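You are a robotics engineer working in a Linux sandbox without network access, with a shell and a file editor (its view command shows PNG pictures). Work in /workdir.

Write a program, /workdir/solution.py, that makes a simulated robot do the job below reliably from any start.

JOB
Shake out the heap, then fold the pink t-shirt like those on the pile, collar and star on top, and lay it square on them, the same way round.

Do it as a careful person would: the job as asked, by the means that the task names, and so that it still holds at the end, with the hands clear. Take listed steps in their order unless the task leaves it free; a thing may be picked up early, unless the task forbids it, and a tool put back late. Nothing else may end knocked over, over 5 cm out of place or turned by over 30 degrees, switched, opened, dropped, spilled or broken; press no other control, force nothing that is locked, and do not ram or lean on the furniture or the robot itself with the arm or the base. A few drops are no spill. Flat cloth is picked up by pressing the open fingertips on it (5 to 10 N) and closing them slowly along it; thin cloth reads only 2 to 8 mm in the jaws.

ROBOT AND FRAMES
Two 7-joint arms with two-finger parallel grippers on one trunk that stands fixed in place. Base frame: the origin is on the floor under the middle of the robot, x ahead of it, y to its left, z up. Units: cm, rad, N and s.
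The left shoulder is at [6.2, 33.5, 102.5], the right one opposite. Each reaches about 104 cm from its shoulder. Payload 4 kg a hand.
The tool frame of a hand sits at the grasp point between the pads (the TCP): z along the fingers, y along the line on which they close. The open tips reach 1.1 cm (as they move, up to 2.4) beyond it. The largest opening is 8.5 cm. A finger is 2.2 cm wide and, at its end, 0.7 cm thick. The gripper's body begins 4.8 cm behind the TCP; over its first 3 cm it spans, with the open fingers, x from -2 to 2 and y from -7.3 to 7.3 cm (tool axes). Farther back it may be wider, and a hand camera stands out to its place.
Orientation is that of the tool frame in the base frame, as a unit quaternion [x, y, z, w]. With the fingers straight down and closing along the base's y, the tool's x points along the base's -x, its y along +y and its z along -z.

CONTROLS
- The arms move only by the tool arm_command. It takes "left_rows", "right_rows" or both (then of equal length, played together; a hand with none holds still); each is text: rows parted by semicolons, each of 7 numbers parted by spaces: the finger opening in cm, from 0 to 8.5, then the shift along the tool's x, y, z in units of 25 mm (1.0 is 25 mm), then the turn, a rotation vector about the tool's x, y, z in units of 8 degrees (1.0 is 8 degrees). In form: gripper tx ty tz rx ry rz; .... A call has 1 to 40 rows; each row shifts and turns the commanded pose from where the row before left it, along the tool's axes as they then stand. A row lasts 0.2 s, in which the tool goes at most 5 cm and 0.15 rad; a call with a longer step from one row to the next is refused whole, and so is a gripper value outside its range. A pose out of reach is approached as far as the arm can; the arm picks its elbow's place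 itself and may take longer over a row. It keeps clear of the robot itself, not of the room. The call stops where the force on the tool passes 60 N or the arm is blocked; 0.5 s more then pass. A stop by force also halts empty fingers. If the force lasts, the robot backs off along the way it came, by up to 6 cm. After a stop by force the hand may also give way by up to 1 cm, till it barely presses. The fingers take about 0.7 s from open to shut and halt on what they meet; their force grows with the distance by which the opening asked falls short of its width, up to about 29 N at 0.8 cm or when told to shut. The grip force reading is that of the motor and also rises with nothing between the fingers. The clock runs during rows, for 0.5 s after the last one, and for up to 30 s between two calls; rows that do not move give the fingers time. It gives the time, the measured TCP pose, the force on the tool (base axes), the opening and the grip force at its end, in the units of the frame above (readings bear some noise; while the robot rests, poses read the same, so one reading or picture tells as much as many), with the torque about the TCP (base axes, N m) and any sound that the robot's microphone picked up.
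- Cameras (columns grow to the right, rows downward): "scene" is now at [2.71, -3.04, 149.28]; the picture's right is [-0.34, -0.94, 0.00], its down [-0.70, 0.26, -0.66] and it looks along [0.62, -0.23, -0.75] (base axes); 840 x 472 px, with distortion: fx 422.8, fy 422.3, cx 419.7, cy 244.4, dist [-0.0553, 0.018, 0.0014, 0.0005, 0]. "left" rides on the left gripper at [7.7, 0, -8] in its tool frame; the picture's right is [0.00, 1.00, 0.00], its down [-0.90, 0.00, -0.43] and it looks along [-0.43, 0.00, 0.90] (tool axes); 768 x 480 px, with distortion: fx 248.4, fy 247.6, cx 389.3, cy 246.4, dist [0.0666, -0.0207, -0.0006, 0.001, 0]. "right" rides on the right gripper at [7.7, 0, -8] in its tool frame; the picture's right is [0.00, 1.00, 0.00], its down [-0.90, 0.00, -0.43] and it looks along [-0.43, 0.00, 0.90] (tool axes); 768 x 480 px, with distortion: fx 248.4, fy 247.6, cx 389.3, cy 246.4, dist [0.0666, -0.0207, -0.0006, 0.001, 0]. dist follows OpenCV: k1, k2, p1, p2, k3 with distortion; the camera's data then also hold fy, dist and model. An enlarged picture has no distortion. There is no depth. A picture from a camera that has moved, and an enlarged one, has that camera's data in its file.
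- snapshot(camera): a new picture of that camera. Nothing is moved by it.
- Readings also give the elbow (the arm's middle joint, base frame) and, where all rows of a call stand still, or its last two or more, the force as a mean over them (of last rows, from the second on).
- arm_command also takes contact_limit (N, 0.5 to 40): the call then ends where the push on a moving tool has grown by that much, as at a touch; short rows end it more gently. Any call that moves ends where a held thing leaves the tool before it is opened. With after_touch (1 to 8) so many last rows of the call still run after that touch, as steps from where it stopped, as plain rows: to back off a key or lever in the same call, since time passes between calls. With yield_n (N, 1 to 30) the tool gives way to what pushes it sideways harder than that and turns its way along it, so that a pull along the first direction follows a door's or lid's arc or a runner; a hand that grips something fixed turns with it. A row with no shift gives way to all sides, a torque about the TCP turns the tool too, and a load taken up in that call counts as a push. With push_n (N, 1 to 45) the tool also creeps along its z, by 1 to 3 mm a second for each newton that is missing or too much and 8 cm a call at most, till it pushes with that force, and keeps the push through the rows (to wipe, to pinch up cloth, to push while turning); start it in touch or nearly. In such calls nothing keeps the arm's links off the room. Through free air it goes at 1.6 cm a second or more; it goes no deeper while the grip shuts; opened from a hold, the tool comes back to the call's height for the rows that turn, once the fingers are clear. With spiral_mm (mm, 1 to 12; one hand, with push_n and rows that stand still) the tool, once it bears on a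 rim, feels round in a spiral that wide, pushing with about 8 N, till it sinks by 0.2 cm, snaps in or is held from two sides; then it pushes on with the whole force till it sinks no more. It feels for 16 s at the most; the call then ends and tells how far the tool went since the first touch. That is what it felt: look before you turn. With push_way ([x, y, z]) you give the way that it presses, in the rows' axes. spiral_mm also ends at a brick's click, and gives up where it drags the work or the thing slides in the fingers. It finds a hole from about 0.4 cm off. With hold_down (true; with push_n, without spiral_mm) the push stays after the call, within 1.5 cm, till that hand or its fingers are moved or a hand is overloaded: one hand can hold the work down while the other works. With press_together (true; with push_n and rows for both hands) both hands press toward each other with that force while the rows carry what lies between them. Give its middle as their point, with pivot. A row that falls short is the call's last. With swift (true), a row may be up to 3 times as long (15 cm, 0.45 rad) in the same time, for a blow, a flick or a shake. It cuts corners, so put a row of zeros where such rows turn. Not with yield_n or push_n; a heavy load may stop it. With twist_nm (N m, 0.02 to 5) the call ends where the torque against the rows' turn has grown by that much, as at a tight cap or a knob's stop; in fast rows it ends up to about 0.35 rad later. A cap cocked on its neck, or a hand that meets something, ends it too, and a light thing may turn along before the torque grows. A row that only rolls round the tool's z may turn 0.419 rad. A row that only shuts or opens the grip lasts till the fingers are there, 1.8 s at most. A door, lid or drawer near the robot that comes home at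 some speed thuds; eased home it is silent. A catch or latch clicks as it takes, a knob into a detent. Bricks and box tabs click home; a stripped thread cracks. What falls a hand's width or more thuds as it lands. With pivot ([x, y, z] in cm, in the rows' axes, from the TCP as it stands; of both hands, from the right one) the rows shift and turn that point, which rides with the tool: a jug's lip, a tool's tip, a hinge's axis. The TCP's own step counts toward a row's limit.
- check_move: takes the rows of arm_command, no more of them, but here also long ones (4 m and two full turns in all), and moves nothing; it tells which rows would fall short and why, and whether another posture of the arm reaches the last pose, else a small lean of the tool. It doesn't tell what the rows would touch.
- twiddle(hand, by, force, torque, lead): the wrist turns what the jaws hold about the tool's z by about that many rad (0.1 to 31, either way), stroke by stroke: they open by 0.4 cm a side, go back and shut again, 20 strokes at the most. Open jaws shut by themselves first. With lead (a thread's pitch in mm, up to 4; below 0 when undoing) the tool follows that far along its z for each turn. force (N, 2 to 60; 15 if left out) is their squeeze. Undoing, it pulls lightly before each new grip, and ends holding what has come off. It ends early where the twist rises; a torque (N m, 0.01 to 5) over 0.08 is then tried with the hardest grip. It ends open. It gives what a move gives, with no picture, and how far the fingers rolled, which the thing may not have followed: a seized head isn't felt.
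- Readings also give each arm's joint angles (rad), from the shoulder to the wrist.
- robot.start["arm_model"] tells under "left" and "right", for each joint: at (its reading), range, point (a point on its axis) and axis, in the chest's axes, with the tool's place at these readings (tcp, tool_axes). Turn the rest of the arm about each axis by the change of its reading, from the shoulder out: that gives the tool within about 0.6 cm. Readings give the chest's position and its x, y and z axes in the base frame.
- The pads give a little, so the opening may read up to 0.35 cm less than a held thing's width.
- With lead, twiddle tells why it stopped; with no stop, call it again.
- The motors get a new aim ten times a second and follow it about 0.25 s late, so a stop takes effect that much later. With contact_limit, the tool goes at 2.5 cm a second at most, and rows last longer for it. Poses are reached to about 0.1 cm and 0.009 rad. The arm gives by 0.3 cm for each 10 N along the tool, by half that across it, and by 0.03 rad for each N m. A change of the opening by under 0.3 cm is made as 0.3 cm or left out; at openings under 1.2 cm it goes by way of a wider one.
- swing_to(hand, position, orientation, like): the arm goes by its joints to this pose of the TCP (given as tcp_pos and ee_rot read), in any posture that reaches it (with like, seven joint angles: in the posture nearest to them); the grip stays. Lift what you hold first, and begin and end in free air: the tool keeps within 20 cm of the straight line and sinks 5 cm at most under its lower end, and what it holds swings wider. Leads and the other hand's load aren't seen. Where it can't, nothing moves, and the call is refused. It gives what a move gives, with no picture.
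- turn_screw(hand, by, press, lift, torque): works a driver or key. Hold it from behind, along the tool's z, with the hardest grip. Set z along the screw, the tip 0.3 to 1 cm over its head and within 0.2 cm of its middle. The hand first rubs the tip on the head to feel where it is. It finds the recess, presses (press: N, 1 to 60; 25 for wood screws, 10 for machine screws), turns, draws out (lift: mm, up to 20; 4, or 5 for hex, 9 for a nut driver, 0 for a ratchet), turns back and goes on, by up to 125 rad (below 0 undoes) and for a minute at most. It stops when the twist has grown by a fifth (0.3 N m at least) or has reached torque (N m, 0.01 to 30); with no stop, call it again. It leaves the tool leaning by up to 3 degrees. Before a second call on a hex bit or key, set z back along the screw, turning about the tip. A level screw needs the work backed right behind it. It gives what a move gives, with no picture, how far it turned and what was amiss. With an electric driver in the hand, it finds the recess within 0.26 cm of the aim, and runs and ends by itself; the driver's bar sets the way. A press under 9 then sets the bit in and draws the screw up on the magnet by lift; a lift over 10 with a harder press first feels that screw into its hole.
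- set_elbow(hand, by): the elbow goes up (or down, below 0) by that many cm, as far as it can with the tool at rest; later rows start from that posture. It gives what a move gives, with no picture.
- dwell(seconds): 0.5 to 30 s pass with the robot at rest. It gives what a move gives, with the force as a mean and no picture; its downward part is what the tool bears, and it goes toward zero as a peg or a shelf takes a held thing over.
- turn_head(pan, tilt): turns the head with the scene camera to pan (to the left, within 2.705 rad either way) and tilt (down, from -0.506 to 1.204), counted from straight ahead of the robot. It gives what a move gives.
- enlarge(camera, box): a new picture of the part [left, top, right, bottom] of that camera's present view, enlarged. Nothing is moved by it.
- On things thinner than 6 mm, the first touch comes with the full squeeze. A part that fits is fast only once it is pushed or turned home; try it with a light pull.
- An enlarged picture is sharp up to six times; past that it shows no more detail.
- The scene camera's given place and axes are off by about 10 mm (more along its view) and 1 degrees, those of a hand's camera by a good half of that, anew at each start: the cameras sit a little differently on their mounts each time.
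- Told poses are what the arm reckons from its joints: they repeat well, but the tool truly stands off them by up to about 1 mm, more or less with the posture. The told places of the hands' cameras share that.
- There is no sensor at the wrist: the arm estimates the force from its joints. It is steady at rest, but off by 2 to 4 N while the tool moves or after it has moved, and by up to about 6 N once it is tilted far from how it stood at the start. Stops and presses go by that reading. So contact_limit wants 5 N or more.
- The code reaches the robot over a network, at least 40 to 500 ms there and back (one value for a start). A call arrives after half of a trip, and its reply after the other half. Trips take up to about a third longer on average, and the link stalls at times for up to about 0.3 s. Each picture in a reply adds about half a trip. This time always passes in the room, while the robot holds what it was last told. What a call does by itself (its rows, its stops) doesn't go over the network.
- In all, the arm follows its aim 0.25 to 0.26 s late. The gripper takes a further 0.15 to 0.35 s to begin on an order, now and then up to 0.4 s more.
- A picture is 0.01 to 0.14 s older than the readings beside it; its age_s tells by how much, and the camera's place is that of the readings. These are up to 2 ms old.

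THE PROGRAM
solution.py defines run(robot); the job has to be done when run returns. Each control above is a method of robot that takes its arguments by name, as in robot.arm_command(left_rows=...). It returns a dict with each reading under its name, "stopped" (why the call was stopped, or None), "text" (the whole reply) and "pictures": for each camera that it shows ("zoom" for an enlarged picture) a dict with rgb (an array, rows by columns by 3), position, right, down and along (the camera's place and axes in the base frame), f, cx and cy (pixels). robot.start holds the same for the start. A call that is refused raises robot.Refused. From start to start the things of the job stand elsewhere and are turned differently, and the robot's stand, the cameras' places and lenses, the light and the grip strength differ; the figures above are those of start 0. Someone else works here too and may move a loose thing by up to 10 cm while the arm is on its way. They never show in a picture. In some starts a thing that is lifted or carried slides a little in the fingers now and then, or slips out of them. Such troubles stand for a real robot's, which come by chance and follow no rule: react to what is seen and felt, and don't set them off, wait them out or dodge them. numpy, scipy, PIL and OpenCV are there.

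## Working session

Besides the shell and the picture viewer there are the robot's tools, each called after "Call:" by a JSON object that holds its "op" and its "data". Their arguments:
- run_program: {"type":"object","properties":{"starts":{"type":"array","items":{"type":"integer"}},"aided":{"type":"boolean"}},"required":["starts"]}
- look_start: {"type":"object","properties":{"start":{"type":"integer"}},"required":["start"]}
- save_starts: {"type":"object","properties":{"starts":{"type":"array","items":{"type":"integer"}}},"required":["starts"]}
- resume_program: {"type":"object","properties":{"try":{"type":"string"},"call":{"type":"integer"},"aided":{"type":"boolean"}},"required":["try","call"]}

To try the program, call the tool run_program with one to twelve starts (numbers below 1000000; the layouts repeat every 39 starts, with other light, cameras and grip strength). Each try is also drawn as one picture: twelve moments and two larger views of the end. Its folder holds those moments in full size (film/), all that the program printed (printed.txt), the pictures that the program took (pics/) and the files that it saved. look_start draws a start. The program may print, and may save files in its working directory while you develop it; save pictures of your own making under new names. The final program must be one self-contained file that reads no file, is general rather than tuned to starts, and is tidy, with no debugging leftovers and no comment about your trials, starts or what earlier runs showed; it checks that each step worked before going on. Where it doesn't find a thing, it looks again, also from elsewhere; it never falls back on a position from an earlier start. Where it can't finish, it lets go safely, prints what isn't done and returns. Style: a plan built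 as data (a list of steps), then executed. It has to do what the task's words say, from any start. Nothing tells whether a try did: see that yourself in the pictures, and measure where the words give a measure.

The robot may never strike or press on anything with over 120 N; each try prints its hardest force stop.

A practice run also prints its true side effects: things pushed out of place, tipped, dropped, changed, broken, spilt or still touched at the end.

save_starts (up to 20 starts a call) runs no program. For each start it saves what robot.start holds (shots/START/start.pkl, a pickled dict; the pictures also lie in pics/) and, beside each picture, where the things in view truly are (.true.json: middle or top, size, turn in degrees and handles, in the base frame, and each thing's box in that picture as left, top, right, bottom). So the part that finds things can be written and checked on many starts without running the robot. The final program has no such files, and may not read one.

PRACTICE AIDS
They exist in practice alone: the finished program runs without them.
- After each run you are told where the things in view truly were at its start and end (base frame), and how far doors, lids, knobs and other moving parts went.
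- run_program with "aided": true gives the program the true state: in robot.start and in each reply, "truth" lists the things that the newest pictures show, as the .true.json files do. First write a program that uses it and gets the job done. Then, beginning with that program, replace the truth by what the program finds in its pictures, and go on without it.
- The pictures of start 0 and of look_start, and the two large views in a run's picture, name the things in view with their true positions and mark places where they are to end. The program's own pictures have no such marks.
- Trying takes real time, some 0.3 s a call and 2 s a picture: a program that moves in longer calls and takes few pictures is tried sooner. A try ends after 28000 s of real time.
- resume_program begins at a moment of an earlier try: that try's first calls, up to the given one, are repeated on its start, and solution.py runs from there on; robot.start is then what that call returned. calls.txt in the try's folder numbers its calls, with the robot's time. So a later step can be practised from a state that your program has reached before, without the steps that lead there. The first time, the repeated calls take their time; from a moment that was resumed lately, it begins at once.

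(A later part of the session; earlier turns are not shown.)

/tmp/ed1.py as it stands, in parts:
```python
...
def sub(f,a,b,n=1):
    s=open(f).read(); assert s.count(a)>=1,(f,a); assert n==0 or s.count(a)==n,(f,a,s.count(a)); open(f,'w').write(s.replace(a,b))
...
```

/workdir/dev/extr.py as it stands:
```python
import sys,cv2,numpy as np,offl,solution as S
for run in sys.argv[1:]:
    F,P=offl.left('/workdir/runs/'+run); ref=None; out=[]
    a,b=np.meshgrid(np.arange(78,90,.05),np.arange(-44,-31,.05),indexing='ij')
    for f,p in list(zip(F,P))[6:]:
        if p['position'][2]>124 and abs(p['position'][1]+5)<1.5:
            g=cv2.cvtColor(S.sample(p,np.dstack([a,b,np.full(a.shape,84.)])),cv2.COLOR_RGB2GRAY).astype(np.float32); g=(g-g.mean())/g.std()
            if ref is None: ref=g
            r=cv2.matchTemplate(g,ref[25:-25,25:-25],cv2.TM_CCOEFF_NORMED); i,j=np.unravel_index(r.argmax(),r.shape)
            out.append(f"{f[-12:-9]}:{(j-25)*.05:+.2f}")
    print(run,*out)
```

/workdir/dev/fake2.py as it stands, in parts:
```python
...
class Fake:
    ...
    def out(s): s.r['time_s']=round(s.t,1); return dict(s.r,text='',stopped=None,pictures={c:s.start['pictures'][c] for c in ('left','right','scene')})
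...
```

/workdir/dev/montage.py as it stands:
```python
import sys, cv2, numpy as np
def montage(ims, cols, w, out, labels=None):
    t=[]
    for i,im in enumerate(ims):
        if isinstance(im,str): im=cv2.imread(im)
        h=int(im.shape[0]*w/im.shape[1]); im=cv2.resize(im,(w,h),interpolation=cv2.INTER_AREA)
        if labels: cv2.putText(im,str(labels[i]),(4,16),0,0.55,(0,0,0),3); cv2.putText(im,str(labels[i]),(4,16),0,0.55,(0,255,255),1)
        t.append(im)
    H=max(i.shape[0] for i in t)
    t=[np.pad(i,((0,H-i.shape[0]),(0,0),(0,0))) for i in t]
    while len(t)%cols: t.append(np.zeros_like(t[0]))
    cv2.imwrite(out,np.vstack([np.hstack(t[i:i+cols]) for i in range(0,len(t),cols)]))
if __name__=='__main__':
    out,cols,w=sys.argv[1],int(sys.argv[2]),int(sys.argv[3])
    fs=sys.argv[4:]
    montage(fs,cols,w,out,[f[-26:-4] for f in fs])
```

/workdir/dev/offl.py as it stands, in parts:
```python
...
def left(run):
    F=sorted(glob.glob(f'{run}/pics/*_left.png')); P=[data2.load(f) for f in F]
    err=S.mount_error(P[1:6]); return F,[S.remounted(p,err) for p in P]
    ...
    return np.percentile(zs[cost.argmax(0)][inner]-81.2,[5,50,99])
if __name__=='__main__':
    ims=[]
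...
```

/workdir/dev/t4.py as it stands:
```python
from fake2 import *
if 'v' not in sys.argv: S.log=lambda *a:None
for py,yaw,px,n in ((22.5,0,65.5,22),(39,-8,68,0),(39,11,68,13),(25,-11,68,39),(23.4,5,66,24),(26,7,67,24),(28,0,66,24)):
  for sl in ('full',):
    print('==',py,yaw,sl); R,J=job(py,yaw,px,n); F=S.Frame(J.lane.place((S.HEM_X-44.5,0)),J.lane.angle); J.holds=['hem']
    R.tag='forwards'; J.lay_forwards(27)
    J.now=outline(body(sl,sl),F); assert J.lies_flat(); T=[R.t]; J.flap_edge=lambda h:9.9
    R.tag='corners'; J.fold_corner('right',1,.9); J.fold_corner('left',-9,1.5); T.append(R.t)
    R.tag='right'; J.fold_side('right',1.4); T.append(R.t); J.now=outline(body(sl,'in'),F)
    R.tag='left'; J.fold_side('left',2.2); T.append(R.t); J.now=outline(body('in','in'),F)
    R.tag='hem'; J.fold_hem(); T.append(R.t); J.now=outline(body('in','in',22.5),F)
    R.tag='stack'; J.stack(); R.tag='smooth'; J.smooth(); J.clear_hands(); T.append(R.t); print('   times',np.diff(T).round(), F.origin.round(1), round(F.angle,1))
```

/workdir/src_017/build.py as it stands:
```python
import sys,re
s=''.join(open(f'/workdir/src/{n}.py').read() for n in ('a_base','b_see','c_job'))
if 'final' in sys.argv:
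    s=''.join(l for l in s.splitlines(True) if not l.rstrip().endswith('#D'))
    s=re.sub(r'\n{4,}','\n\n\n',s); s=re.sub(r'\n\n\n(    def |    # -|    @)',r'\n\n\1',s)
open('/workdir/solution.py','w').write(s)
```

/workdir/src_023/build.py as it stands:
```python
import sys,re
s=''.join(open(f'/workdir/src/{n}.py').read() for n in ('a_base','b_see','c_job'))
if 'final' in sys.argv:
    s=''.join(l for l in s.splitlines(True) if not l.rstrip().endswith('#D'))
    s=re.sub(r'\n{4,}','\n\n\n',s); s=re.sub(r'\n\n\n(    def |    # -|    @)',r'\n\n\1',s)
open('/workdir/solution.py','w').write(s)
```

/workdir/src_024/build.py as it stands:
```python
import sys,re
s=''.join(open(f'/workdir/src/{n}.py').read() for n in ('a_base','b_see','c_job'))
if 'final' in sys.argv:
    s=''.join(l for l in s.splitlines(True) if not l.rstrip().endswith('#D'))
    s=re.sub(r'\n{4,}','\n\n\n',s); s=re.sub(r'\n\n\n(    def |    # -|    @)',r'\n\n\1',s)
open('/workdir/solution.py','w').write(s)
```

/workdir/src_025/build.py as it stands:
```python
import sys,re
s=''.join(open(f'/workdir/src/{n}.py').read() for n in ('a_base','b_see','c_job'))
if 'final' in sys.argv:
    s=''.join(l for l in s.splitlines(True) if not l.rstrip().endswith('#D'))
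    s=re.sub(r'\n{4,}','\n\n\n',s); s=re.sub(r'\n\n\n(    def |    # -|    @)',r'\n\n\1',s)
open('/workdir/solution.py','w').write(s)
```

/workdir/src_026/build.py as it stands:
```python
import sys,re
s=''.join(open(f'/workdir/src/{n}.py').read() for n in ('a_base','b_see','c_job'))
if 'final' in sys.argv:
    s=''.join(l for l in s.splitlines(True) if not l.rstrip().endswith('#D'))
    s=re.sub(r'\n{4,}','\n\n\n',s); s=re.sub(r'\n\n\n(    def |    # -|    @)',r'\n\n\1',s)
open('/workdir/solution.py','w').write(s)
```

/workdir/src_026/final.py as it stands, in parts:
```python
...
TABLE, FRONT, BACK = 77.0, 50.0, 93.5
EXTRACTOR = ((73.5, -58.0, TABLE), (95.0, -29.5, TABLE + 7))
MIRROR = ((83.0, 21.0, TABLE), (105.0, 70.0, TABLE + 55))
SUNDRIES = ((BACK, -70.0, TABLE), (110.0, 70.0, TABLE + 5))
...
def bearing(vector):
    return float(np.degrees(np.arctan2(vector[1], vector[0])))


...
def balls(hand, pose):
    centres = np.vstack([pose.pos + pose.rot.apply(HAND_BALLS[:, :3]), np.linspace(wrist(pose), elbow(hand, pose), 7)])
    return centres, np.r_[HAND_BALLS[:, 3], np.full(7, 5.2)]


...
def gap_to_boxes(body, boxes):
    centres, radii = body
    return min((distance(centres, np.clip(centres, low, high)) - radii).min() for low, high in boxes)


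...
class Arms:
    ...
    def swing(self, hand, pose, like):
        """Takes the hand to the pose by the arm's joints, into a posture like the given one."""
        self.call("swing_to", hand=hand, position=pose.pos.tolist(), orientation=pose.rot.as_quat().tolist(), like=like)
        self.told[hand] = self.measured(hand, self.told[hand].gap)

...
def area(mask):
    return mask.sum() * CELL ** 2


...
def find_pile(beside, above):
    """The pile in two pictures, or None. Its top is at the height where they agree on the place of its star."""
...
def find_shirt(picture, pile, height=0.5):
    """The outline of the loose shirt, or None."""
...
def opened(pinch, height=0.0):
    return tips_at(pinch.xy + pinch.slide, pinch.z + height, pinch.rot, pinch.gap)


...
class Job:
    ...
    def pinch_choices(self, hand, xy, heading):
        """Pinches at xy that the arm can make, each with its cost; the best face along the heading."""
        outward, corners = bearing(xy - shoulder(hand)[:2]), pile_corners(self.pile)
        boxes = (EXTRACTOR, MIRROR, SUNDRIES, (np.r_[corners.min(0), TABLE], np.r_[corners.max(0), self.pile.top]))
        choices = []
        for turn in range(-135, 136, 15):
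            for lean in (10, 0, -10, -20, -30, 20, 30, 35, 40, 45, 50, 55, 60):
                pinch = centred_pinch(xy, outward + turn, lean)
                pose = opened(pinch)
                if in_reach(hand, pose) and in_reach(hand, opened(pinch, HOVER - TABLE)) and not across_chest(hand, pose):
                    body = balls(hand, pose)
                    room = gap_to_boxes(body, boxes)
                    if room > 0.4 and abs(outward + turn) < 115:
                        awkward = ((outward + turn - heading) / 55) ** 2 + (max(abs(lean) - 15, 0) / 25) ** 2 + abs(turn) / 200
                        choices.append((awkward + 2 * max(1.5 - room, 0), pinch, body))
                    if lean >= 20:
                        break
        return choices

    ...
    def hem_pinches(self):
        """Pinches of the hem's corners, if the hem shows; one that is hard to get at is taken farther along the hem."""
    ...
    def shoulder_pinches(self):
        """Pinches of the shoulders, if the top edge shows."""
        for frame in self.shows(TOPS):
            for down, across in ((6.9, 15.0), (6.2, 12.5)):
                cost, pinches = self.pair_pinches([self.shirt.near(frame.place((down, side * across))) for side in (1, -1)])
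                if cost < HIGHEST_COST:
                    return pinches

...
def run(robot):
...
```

```bash
cd /workdir; md5sum solution.py; cat dev/rep.py; echo ------; cat dev/rep2.py; echo ------; head -30 runs/026_start117/calls.txt | cut -c1-220
```

```text
a012e8db79cdc4e2f62f5ebbd965546b  solution.py
import sys,cv2,numpy as np,offl,solution as S
from fake2 import Fake
from geo import topview
from montage import montage
ims=[];lab=[]
for run,num,laid in (('026_start117','084',90),('026_start107','066',90)):
    F,P=offl.left('/workdir/runs/'+run); k=[f[-12:-9] for f in F].index(num)
    R=Fake(0); J=S.Job(R); J.pile=S.find_pile(P[3],P[4]); J.seen=P[k]; J.outline(.5); J.laid=laid; J.holds=['one hand','one hand','hem']
    im=topview(P[k],77.5,50,95,-48,-3,s=14,grid=True); c=lambda q:(int((-3-q[1])*14),int((95-q[0])*14))
    for name,p in (('hem',J.hem_pinches()),('top',J.shoulder_pinches())):
        if not p: print(run,name,None); continue
        for h,q in p.items():
            b=S.balls(h,S.opened(q)); g=[(S.distance(b[0],np.clip(b[0],*S.EXTRACTOR))-b[1])]
            print(run,name,h,q.xy.round(1),'fingers',q.rot.apply([0,0,1]).round(2),'head',round(S.bearing(q.rot.apply([1,0,0]))),'room',g[0].min().round(1),'ball',g[0].argmin(),b[0][g[0].argmin()].round(1))
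            if h=='right' and name=='hem':
                for ce,r in list(zip(*b))[:11]: cv2.circle(im,c(ce),int(r*14),(0,0,255),1); cv2.putText(im,f'{ce[2]:.0f}',c(ce),0,.4,(0,0,0))
    cv2.rectangle(im,c(S.EXTRACTOR[0]),c(S.EXTRACTOR[1]),(0,255,0),1)
    ims+=[im,topview(P[k],84,50,95,-48,-3,s=14,grid=True),topview(P[k+1],77.5,50,95,-48,-3,s=14,grid=True)]; lab+=[run,'z84','next']
montage(ims,3,630,'/workdir/view/rep.png',lab)
------
import sys,cv2,numpy as np,offl,solution as S
from fake2 import Fake
for run,num,laid in (('026_start117','084',None),('026_start117','075',None),('026_start107','066',None),('026_start107','056',None)):
    F,P=offl.left('/workdir/runs/'+run); k=[f[-12:-9] for f in F].index(num)
    R=Fake(0); J=S.Job(R); J.pile=S.find_pile(P[3],P[4]); J.seen=P[k]; J.outline(.5); J.holds=['one hand','one hand','corners']; seen=set()
    for laid in (None,0,90):
      J.laid=laid
      for name,p in [('hem',J.hem_pinches()),('top',J.shoulder_pinches())]+[('pair',J.corner_pinches()) for _ in range(3)]:
        if not p: continue
        key=(name,*[tuple(q.xy.round()) for q in p.values()])
        if key in seen: continue
        seen.add(key)
        for h,q in p.items():
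            b=S.balls(h,S.opened(q)); g=(S.distance(b[0],np.clip(b[0],*S.EXTRACTOR))-b[1])
            print(run,num,laid,name,h,q.xy.round(1),'fingers',q.rot.apply([0,0,1]).round(2),'head',round(S.bearing(q.rot.apply([1,0,0]))),'room',g.min().round(1),'ball',g.argmin(),b[0][g.argmin()].round(1))
------
1 1.3 s turn_head
2 1.4 s snapshot
3 1.5 s snapshot
4 11.7 s swing_to
5 18.1 s swing_to
6 18.3 s snapshot
7 18.4 s snapshot
8 20.5 s arm_command
9 20.6 s snapshot
10 20.8 s snapshot
11 23.0 s arm_command
12 23.1 s snapshot
13 23.2 s snapshot
14 25.7 s arm_command
15 25.8 s snapshot
16 25.9 s snapshot
17 28.5 s arm_command
18 28.6 s snapshot
19 33.3 s arm_command
20 37.7 s arm_command
21 37.8 s snapshot
22 44.1 s arm_command
23 44.2 s snapshot
24 48.8 s arm_command
25 53.6 s arm_command
26 53.7 s snapshot
27 60.4 s arm_command
28 60.5 s snapshot
29 64.9 s arm_command
30 67.5 s arm_command
```

```bash
cd /workdir/dev; nproc; cat > room.py <<'E'
import sys,glob,importlib.util,numpy as np,offl,solution as S0,cv2
from fake2 import Fake
from multiprocessing import Pool
cv2.setNumThreads(1)
src=open('/workdir/src_026/final.py').read()
def variant(a,b):
    m=type(sys)('v'); exec(src.replace('room > 0.4',f'room > {a}').replace('max(1.5 - room, 0)',f'max({b} - room, 0)'),m.__dict__); return m
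V=[variant(.4,1.5),variant(1.2,2.3),variant(1.6,2.5)]
def one(run):
    F,P=offl.left(run); pile=S0.find_pile(P[3],P[4]); out=[]
    for f,p in list(zip(F,P))[6:]:
        if not(p['position'][2]>124 and abs(p['position'][1]+5)<1.5): continue
        sh=S0.find_shirt(p,pile,.5)
        if not sh or S0.area(sh.mask)<500 or sh.points[:,1].min()>-22: continue
        fr={}
        rows={'hem':[],'top':[]}
        for S in V:
            J=S.Job(Fake(0)); J.pile=pile; J.seen=p; J.shirt=sh; J.laid=None; J.holds=['one hand','one hand','hem']
            def shows(pats,J=J,S=S):
                k=len(pats)
                if k not in fr: fr[k]=S.Job.shows(J,pats)
                return fr[k]
            J.shows=shows
            for name,q in (('hem',J.hem_pinches()),('top',J.shoulder_pinches())):
                rows[name].append(None if not q else (round(float(min(S.gap_to_boxes(S.balls(h,S.opened(x)),[S.EXTRACTOR]) for h,x in q.items())),1),
                   q['right'].xy.round(1).tolist(),round(S.bearing(q['right'].rot.apply([1,0,0]))),round(float(np.degrees(np.arccos(-q['right'].rot.apply([0,0,1])[2]))))))
        for name,r in rows.items():
            if r[0]: out.append((run.split('/')[-1],f[-12:-9],name,r))
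    return out
if __name__=='__main__':
    runs=sorted(glob.glob('/workdir/runs/02[56]_*'))
    with Pool(4) as p: res=sum(p.map(one,runs),[])
    print(len(res),'pinch pairs')
    for r in res:
        if len(set(map(str,r[3])))>1: print(*r[:3],*r[3])
    for k in range(3): print(k,'lost',sum(r[3][k] is None for r in res),'room<1.2',sum(r[3][k] is not None and r[3][k][0]<1.2 for r in res))
E
time timeout 560 python room.py
```

```text
2
177 pinch pairs
025_start100 066 hem (6.6, [92.2, -16.8], -4, 35) None None
025_start100 082 hem (2.0, [90.9, -20.6], 9, 30) (2.8, [90.9, -20.8], -6, 35) (2.8, [90.9, -20.8], -6, 35)
025_start101 091 hem (1.3, [82.3, -21.1], 39, 20) (1.3, [82.3, -21.1], 39, 20) (1.7, [82.5, -21.9], -6, 20)
025_start101 107 hem (28.0, [61.9, 10.5], -97, 20) (28.0, [61.9, 10.5], -97, 20) (26.7, [61.9, 10.4], -97, 30)
025_start102 064 hem (4.6, [90.4, -17.8], 11, 30) (5.4, [90.4, -18.1], -4, 35) (5.4, [90.4, -18.1], -4, 35)
025_start102 072 hem (3.4, [90.7, -19.1], 10, 30) (4.2, [90.6, -19.3], -5, 35) (4.2, [90.6, -19.3], -5, 35)
025_start102 210 hem (3.8, [91.4, -19.8], -6, 35) (6.1, [91.3, -17.3], -4, 35) None
025_start102 218 hem (4.4, [90.4, -18.1], 10, 30) (5.2, [90.4, -18.3], -5, 35) (5.2, [90.4, -18.3], -5, 35)
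025_start102 226 hem (3.4, [89.9, -19.1], 10, 30) (3.4, [89.9, -19.1], 10, 30) (4.2, [89.9, -19.3], -5, 30)
025_start103 056 hem (1.5, [76.7, -23.1], -21, 20) (2.5, [76.6, -23.4], -36, 20) (2.5, [76.6, -23.4], -36, 20)
025_start103 065 hem (4.2, [90.6, -18.1], 10, 35) (5.2, [90.6, -18.3], -5, 35) (5.2, [90.6, -18.3], -5, 35)
025_start103 082 hem (5.9, [91.1, -17.6], -4, 35) (5.9, [91.1, -17.6], -4, 35) (8.3, [91.1, -15.0], -3, 35)
025_start104 066 hem (5.1, [90.2, -17.3], 11, 30) (5.9, [90.1, -17.6], -4, 35) (5.9, [90.1, -17.6], -4, 35)
025_start105 057 hem (1.2, [77.2, -25.9], -53, 20) (2.0, [74.3, -23.4], 83, 10) (2.0, [74.3, -23.4], 83, 10)
025_start105 085 hem (5.7, [90.4, -16.6], 11, 35) (6.6, [90.4, -16.8], -4, 35) (6.6, [90.4, -16.8], -4, 35)
025_start106 067 hem (7.6, [92.2, -15.8], -3, 40) None None
025_start106 075 hem (5.0, [90.9, -17.3], 11, 35) (5.9, [90.9, -17.6], -4, 35) (5.9, [90.9, -17.6], -4, 35)
025_start95 064 hem (1.8, [87.4, -21.9], -7, 30) (2.8, [87.4, -22.1], -22, 30) (2.8, [87.4, -22.1], -22, 30)
025_start95 074 hem (3.4, [90.4, -19.1], 10, 30) (4.2, [90.4, -19.3], -5, 35) (4.2, [90.4, -19.3], -5, 35)
025_start96 045 hem (0.6, [84.7, -26.1], -39, 30) (1.3, [84.4, -26.1], -54, 45) (2.9, [84.7, -23.6], -37, 30)
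025_start96 065 hem (10.7, [92.4, -12.5], -1, 40) None None
025_start96 073 hem (6.1, [89.9, -16.3], 12, 30) (6.1, [89.9, -16.3], 12, 30) (6.8, [89.9, -16.6], -3, 35)
025_start97 066 hem (6.9, [92.3, -16.6], -4, 40) None None
025_start98 047 hem (0.8, [88.2, -26.0], -39, 40) (3.3, [88.1, -23.5], -38, 40) (3.3, [88.1, -23.5], -38, 40)
025_start98 067 hem (4.9, [91.1, -18.6], -5, 35) (4.9, [91.1, -18.6], -5, 35) (9.7, [91.1, -13.5], -2, 35)
025_start99 066 hem (1.5, [78.6, -25.6], -53, 20) (2.3, [75.9, -25.3], 112, 20) (2.3, [75.9, -25.3], 112, 20)
025_start99 074 hem (1.5, [78.6, -25.6], -53, 20) (2.3, [75.9, -25.4], 112, 20) (2.3, [75.9, -25.4], 112, 20)
025_start99 107 hem (6.6, [91.6, -16.8], -4, 35) (11.4, [91.4, -11.8], -1, 40) None
026_start107 092 hem (8.0, [91.2, -15.3], -3, 35) (8.0, [91.2, -15.3], -3, 35) (10.4, [90.9, -12.8], -1, 35)
026_start108 097 hem (5.6, [90.2, -16.8], 11, 30) (6.4, [90.1, -17.1], -4, 35) (6.4, [90.1, -17.1], -4, 35)
026_start109 082 hem (6.2, [90.1, -16.1], 12, 35) (7.1, [90.1, -16.3], -3, 35) (7.1, [90.1, -16.3], -3, 35)
026_start109 090 hem (6.4, [90.1, -15.8], 12, 35) (7.3, [90.1, -16.0], -3, 35) (7.3, [90.1, -16.0], -3, 35)
026_start110 046 hem (1.2, [89.6, -24.1], -23, 35) (2.6, [89.4, -24.2], -38, 45) (2.6, [89.4, -24.2], -38, 45)
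026_start110 065 hem (33.6, [53.0, 13.3], -76, 20) None None
026_start110 082 hem (2.4, [90.4, -20.1], 9, 30) (3.3, [90.4, -20.3], -6, 35) (3.3, [90.4, -20.3], -6, 35)
026_start111 078 hem (5.7, [90.4, -16.6], 11, 35) (6.6, [90.4, -16.8], -4, 35) (6.6, [90.4, -16.8], -4, 35)
026_start112 064 hem (27.9, [62.4, 11.9], -82, 30) (1.9, [90.9, -21.9], -7, 35) (1.9, [90.9, -21.9], -7, 35)
026_start112 105 hem (26.3, [63.6, 10.7], -83, 30) (26.3, [63.6, 10.7], -83, 30) (27.6, [63.9, 10.8], -98, 20)
026_start113 047 hem (1.9, [84.4, -23.1], -22, 30) (3.1, [84.3, -23.3], -37, 30) (3.1, [84.3, -23.3], -37, 30)
026_start113 067 hem (5.9, [91.4, -17.6], -4, 35) (5.9, [91.4, -17.6], -4, 35) (10.6, [90.8, -12.5], -1, 35)
026_start113 075 hem (3.0, [90.9, -19.4], 9, 35) (4.0, [90.9, -19.6], -6, 35) (4.0, [90.9, -19.6], -6, 35)
026_start114 066 hem (7.8, [91.9, -15.5], -3, 35) None None
026_start114 074 hem (4.1, [90.4, -18.3], 10, 30) (4.9, [90.4, -18.6], -5, 35) None
026_start115 076 hem (5.9, [90.4, -16.3], 12, 35) (6.8, [90.4, -16.6], -3, 35) (6.8, [90.4, -16.6], -3, 35)
026_start116 055 hem (1.5, [86.4, -21.1], 9, 30) (2.3, [86.4, -21.4], -6, 30) (3.3, [86.4, -21.6], -21, 30)
026_start116 065 hem (4.4, [90.2, -18.1], 10, 30) (4.4, [90.2, -18.1], 10, 30) (5.2, [90.1, -18.3], -5, 35)
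026_start117 093 hem (0.7, [78.4, -22.5], 68, 20) (1.6, [78.8, -24.1], -37, 20) (2.7, [78.6, -24.3], -52, 20)
026_start117 101 hem (8.3, [90.1, -13.8], 13, 35) (9.2, [90.2, -14.0], -2, 35) (9.2, [90.2, -14.0], -2, 35)
026_start118 074 hem (6.4, [92.3, -17.1], -4, 40) None None
026_start118 091 hem (3.4, [90.4, -19.1], 10, 30) (4.2, [90.4, -19.3], -5, 35) (4.2, [90.4, -19.3], -5, 35)
0 lost 0 room<1.2 3
1 lost 7 room<1.2 0
2 lost 10 room<1.2 0
real	1m0.958s
user	1m49.850s
sys	0m3.316s
```

```bash
cd /workdir/dev; timeout 500 python extr.py $(cd ../runs; ls -d 025_* 026_*) | awk '{m=0; for(i=2;i<=NF;i++){split($i,a,":"); v=a[2]<0?-a[2]:a[2]; if(v>m)m=v}; print $1,m}'
```

```text
025_start100 +0.05
025_start101 +0.15
025_start102 +0.10
025_start103 0.05
025_start104 +0.05
025_start105 +0.05
025_start106 0.05
025_start95 +0.10
025_start96 +0.10
025_start97 +0.05
025_start98 +0.05
025_start99 +0.05
026_start107 0.15
026_start108 +0.05
026_start109 +0.05
026_start110 +0.05
026_start111 0.05
026_start112 +0.05
026_start113 +0.05
026_start114 0.05
026_start115 0.1
026_start116 0.05
026_start117 0.5
026_start118 0.05
```

```bash
cd /workdir; python - <<'E'
exec(open('/tmp/ed1.py').read())
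sub(C,'''        boxes = (EXTRACTOR, MIRROR, SUNDRIES, (np.r_[corners.min(0), TABLE], np.r_[corners.max(0), self.pile.top]))
''','''        round_extractor = np.subtract(EXTRACTOR[0], 1.0), np.add(EXTRACTOR[1], 1.0)
        boxes = (round_extractor, MIRROR, SUNDRIES, (np.r_[corners.min(0), TABLE], np.r_[corners.max(0), self.pile.top]))
''')
E
python src/build.py final; diff solution.py src_026/final.py
cd dev; python - <<'E'
s=open('room.py').read()
s=s.replace("V=[variant(.4,1.5),variant(1.2,2.3),variant(1.6,2.5)]","V=[variant(.4,1.5),S0]").replace("range(3): print","range(2): print").replace("02[56]_*","02[456]_*")
open('room2.py','w').write(s)
E
timeout 500 python room2.py
```

```text
728,729c728
<         round_extractor = np.subtract(EXTRACTOR[0], 1.0), np.add(EXTRACTOR[1], 1.0)
<         boxes = (round_extractor, MIRROR, SUNDRIES, (np.r_[corners.min(0), TABLE], np.r_[corners.max(0), self.pile.top]))
---
>         boxes = (EXTRACTOR, MIRROR, SUNDRIES, (np.r_[corners.min(0), TABLE], np.r_[corners.max(0), self.pile.top]))/workdir/dev/room2.py:26: RuntimeWarning: invalid value encountered in arccos
  q['right'].xy.round(1).tolist(),round(S.bearing(q['right'].rot.apply([1,0,0]))),round(float(np.degrees(np.arccos(-q['right'].rot.apply([0,0,1])[2]))))))
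multiprocessing.pool.RemoteTraceback: 
"""
Traceback (most recent call last):
  File "/workdir/dev/room2.py", line 26, in one
    q['right'].xy.round(1).tolist(),round(S.bearing(q['right'].rot.apply([1,0,0]))),round(float(np.degrees(np.arccos(-q['right'].rot.apply([0,0,1])[2]))))))
                                                                                    ~~~~~^^^^^^^^^^^^^^^^^^^^^^^^^^^^^^^^^^^^^^^^^^^^^^^^^^^^^^^^^^^^^^^^^
ValueError: cannot convert float NaN to integer
"""

The above exception was the direct cause of the following exception:

Traceback (most recent call last):
  File "/workdir/dev/room2.py", line 32, in <module>
    with Pool(4) as p: res=sum(p.map(one,runs),[])
                               ~~~~~^^^^^^^^^^
ValueError: cannot convert float NaN to integer
```

```bash
cd /workdir/dev; sed -i "s/np.arccos(-q\['right'\].rot.apply(\[0,0,1\])\[2\])/np.arccos(min(1,-q['right'].rot.apply([0,0,1])[2]))/" room2.py; timeout 500 python room2.py; timeout 200 python t4.py | tail -5; timeout 300 python t7.py 0 2 | tail -6
```

```text
270 pinch pairs
024_start85 116 hem (1.7, [88.6, -23.4], -23, 30) (3.3, [88.4, -23.5], -38, 40)
024_start86 057 hem (2.0, [86.2, -21.6], -6, 30) (3.1, [86.1, -21.8], -21, 30)
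024_start90 056 hem (0.6, [76.7, -27.1], 111, 20) (2.2, [73.9, -25.5], 97, 0)
024_start92 046 hem (0.5, [87.2, -26.3], -39, 35) (2.9, [87.3, -23.8], -38, 35)
024_start93 046 hem (0.7, [86.2, -26.1], -39, 35) (3.2, [86.3, -23.5], -37, 35)
024_start94 074 hem (1.7, [85.6, -23.4], -22, 30) (2.9, [85.5, -23.6], -37, 30)
024_start94 183 hem (2.0, [80.5, -20.8], 10, 20) (3.1, [80.5, -21.4], -20, 20)
025_start100 082 hem (2.0, [90.9, -20.6], 9, 30) (2.8, [90.9, -20.8], -6, 35)
025_start101 091 hem (1.3, [82.3, -21.1], 39, 20) (1.7, [82.5, -21.9], -6, 20)
025_start103 056 hem (1.5, [76.7, -23.1], -21, 20) (3.5, [76.4, -23.6], -51, 20)
025_start105 057 hem (1.2, [77.2, -25.9], -53, 20) (2.0, [74.3, -23.4], 83, 10)
025_start95 064 hem (1.8, [87.4, -21.9], -7, 30) (2.8, [87.4, -22.1], -22, 30)
025_start96 045 hem (0.6, [84.7, -26.1], -39, 30) (2.9, [84.7, -23.6], -37, 30)
025_start98 047 hem (0.8, [88.2, -26.0], -39, 40) (3.3, [88.1, -23.5], -38, 40)
025_start99 066 hem (1.5, [78.6, -25.6], -53, 20) (2.3, [75.9, -25.3], 112, 20)
025_start99 074 hem (1.5, [78.6, -25.6], -53, 20) (2.3, [75.9, -25.4], 112, 20)
026_start110 046 hem (1.2, [89.6, -24.1], -23, 35) (2.6, [89.4, -24.2], -38, 45)
026_start110 065 top (1.8, [84.6, -19.7], 54, 30) (2.5, [85.0, -20.3], 9, 20)
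026_start113 047 hem (1.9, [84.4, -23.1], -22, 30) (3.1, [84.3, -23.3], -37, 30)
026_start116 055 hem (1.5, [86.4, -21.1], 9, 30) (3.3, [86.4, -21.6], -21, 30)
026_start117 093 hem (0.7, [78.4, -22.5], 68, 20) (2.7, [78.6, -24.3], -52, 20)
0 lost 0 room<1.2 6
1 lost 0 room<1.2 0
   !!! smooth room 0.8 left 16 [60.0, 30.0, 84.0] [0.07, 0.75, 0.02, 1.43, -0.01, 0.96, -1.74]
   times [17. 13. 11. 19. 42.] [46.7 -9.1] 4.6
== 28 0 full
   !!! smooth room 0.8 left 16 [60.0, 33.0, 84.0] [0.01, 0.74, 0.01, 1.45, -0.01, 0.95, -1.57]
   times [17. 13. 11. 19. 42.] [47.7 -5.5] 0.0
   !!!  room 0.5 left 4 [89.0, 13.0, 119.0] [0.23, 0.77, 0.03, 0.63, -0.07, 0.82, 0.06]
   !!!  room 0.5 left 4 [89.0, 13.0, 119.0] [0.24, 0.77, 0.03, 0.63, -0.08, 0.82, 0.06]
Setback: an arm stopped on its way, or the cloth slipped
Setback: an arm stopped on its way, or the cloth slipped
Not done: spread it face down; turn the right corner in; turn the left corner in; fold the right side in; fold the left side in; fold the hem to the collar; lay it on the pile; smooth it down; take the hands away
end 517.0999999999998
```

```bash
cd /workdir; mkdir -p src_027; cp src/*.py src_027/; cp solution.py src_027/final.py; md5sum solution.py; grep -n "#D\|open(\|log(" solution.py | head
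```

```text
0d79edad24ad1012c4fd28c8aea5ac89  solution.py
```

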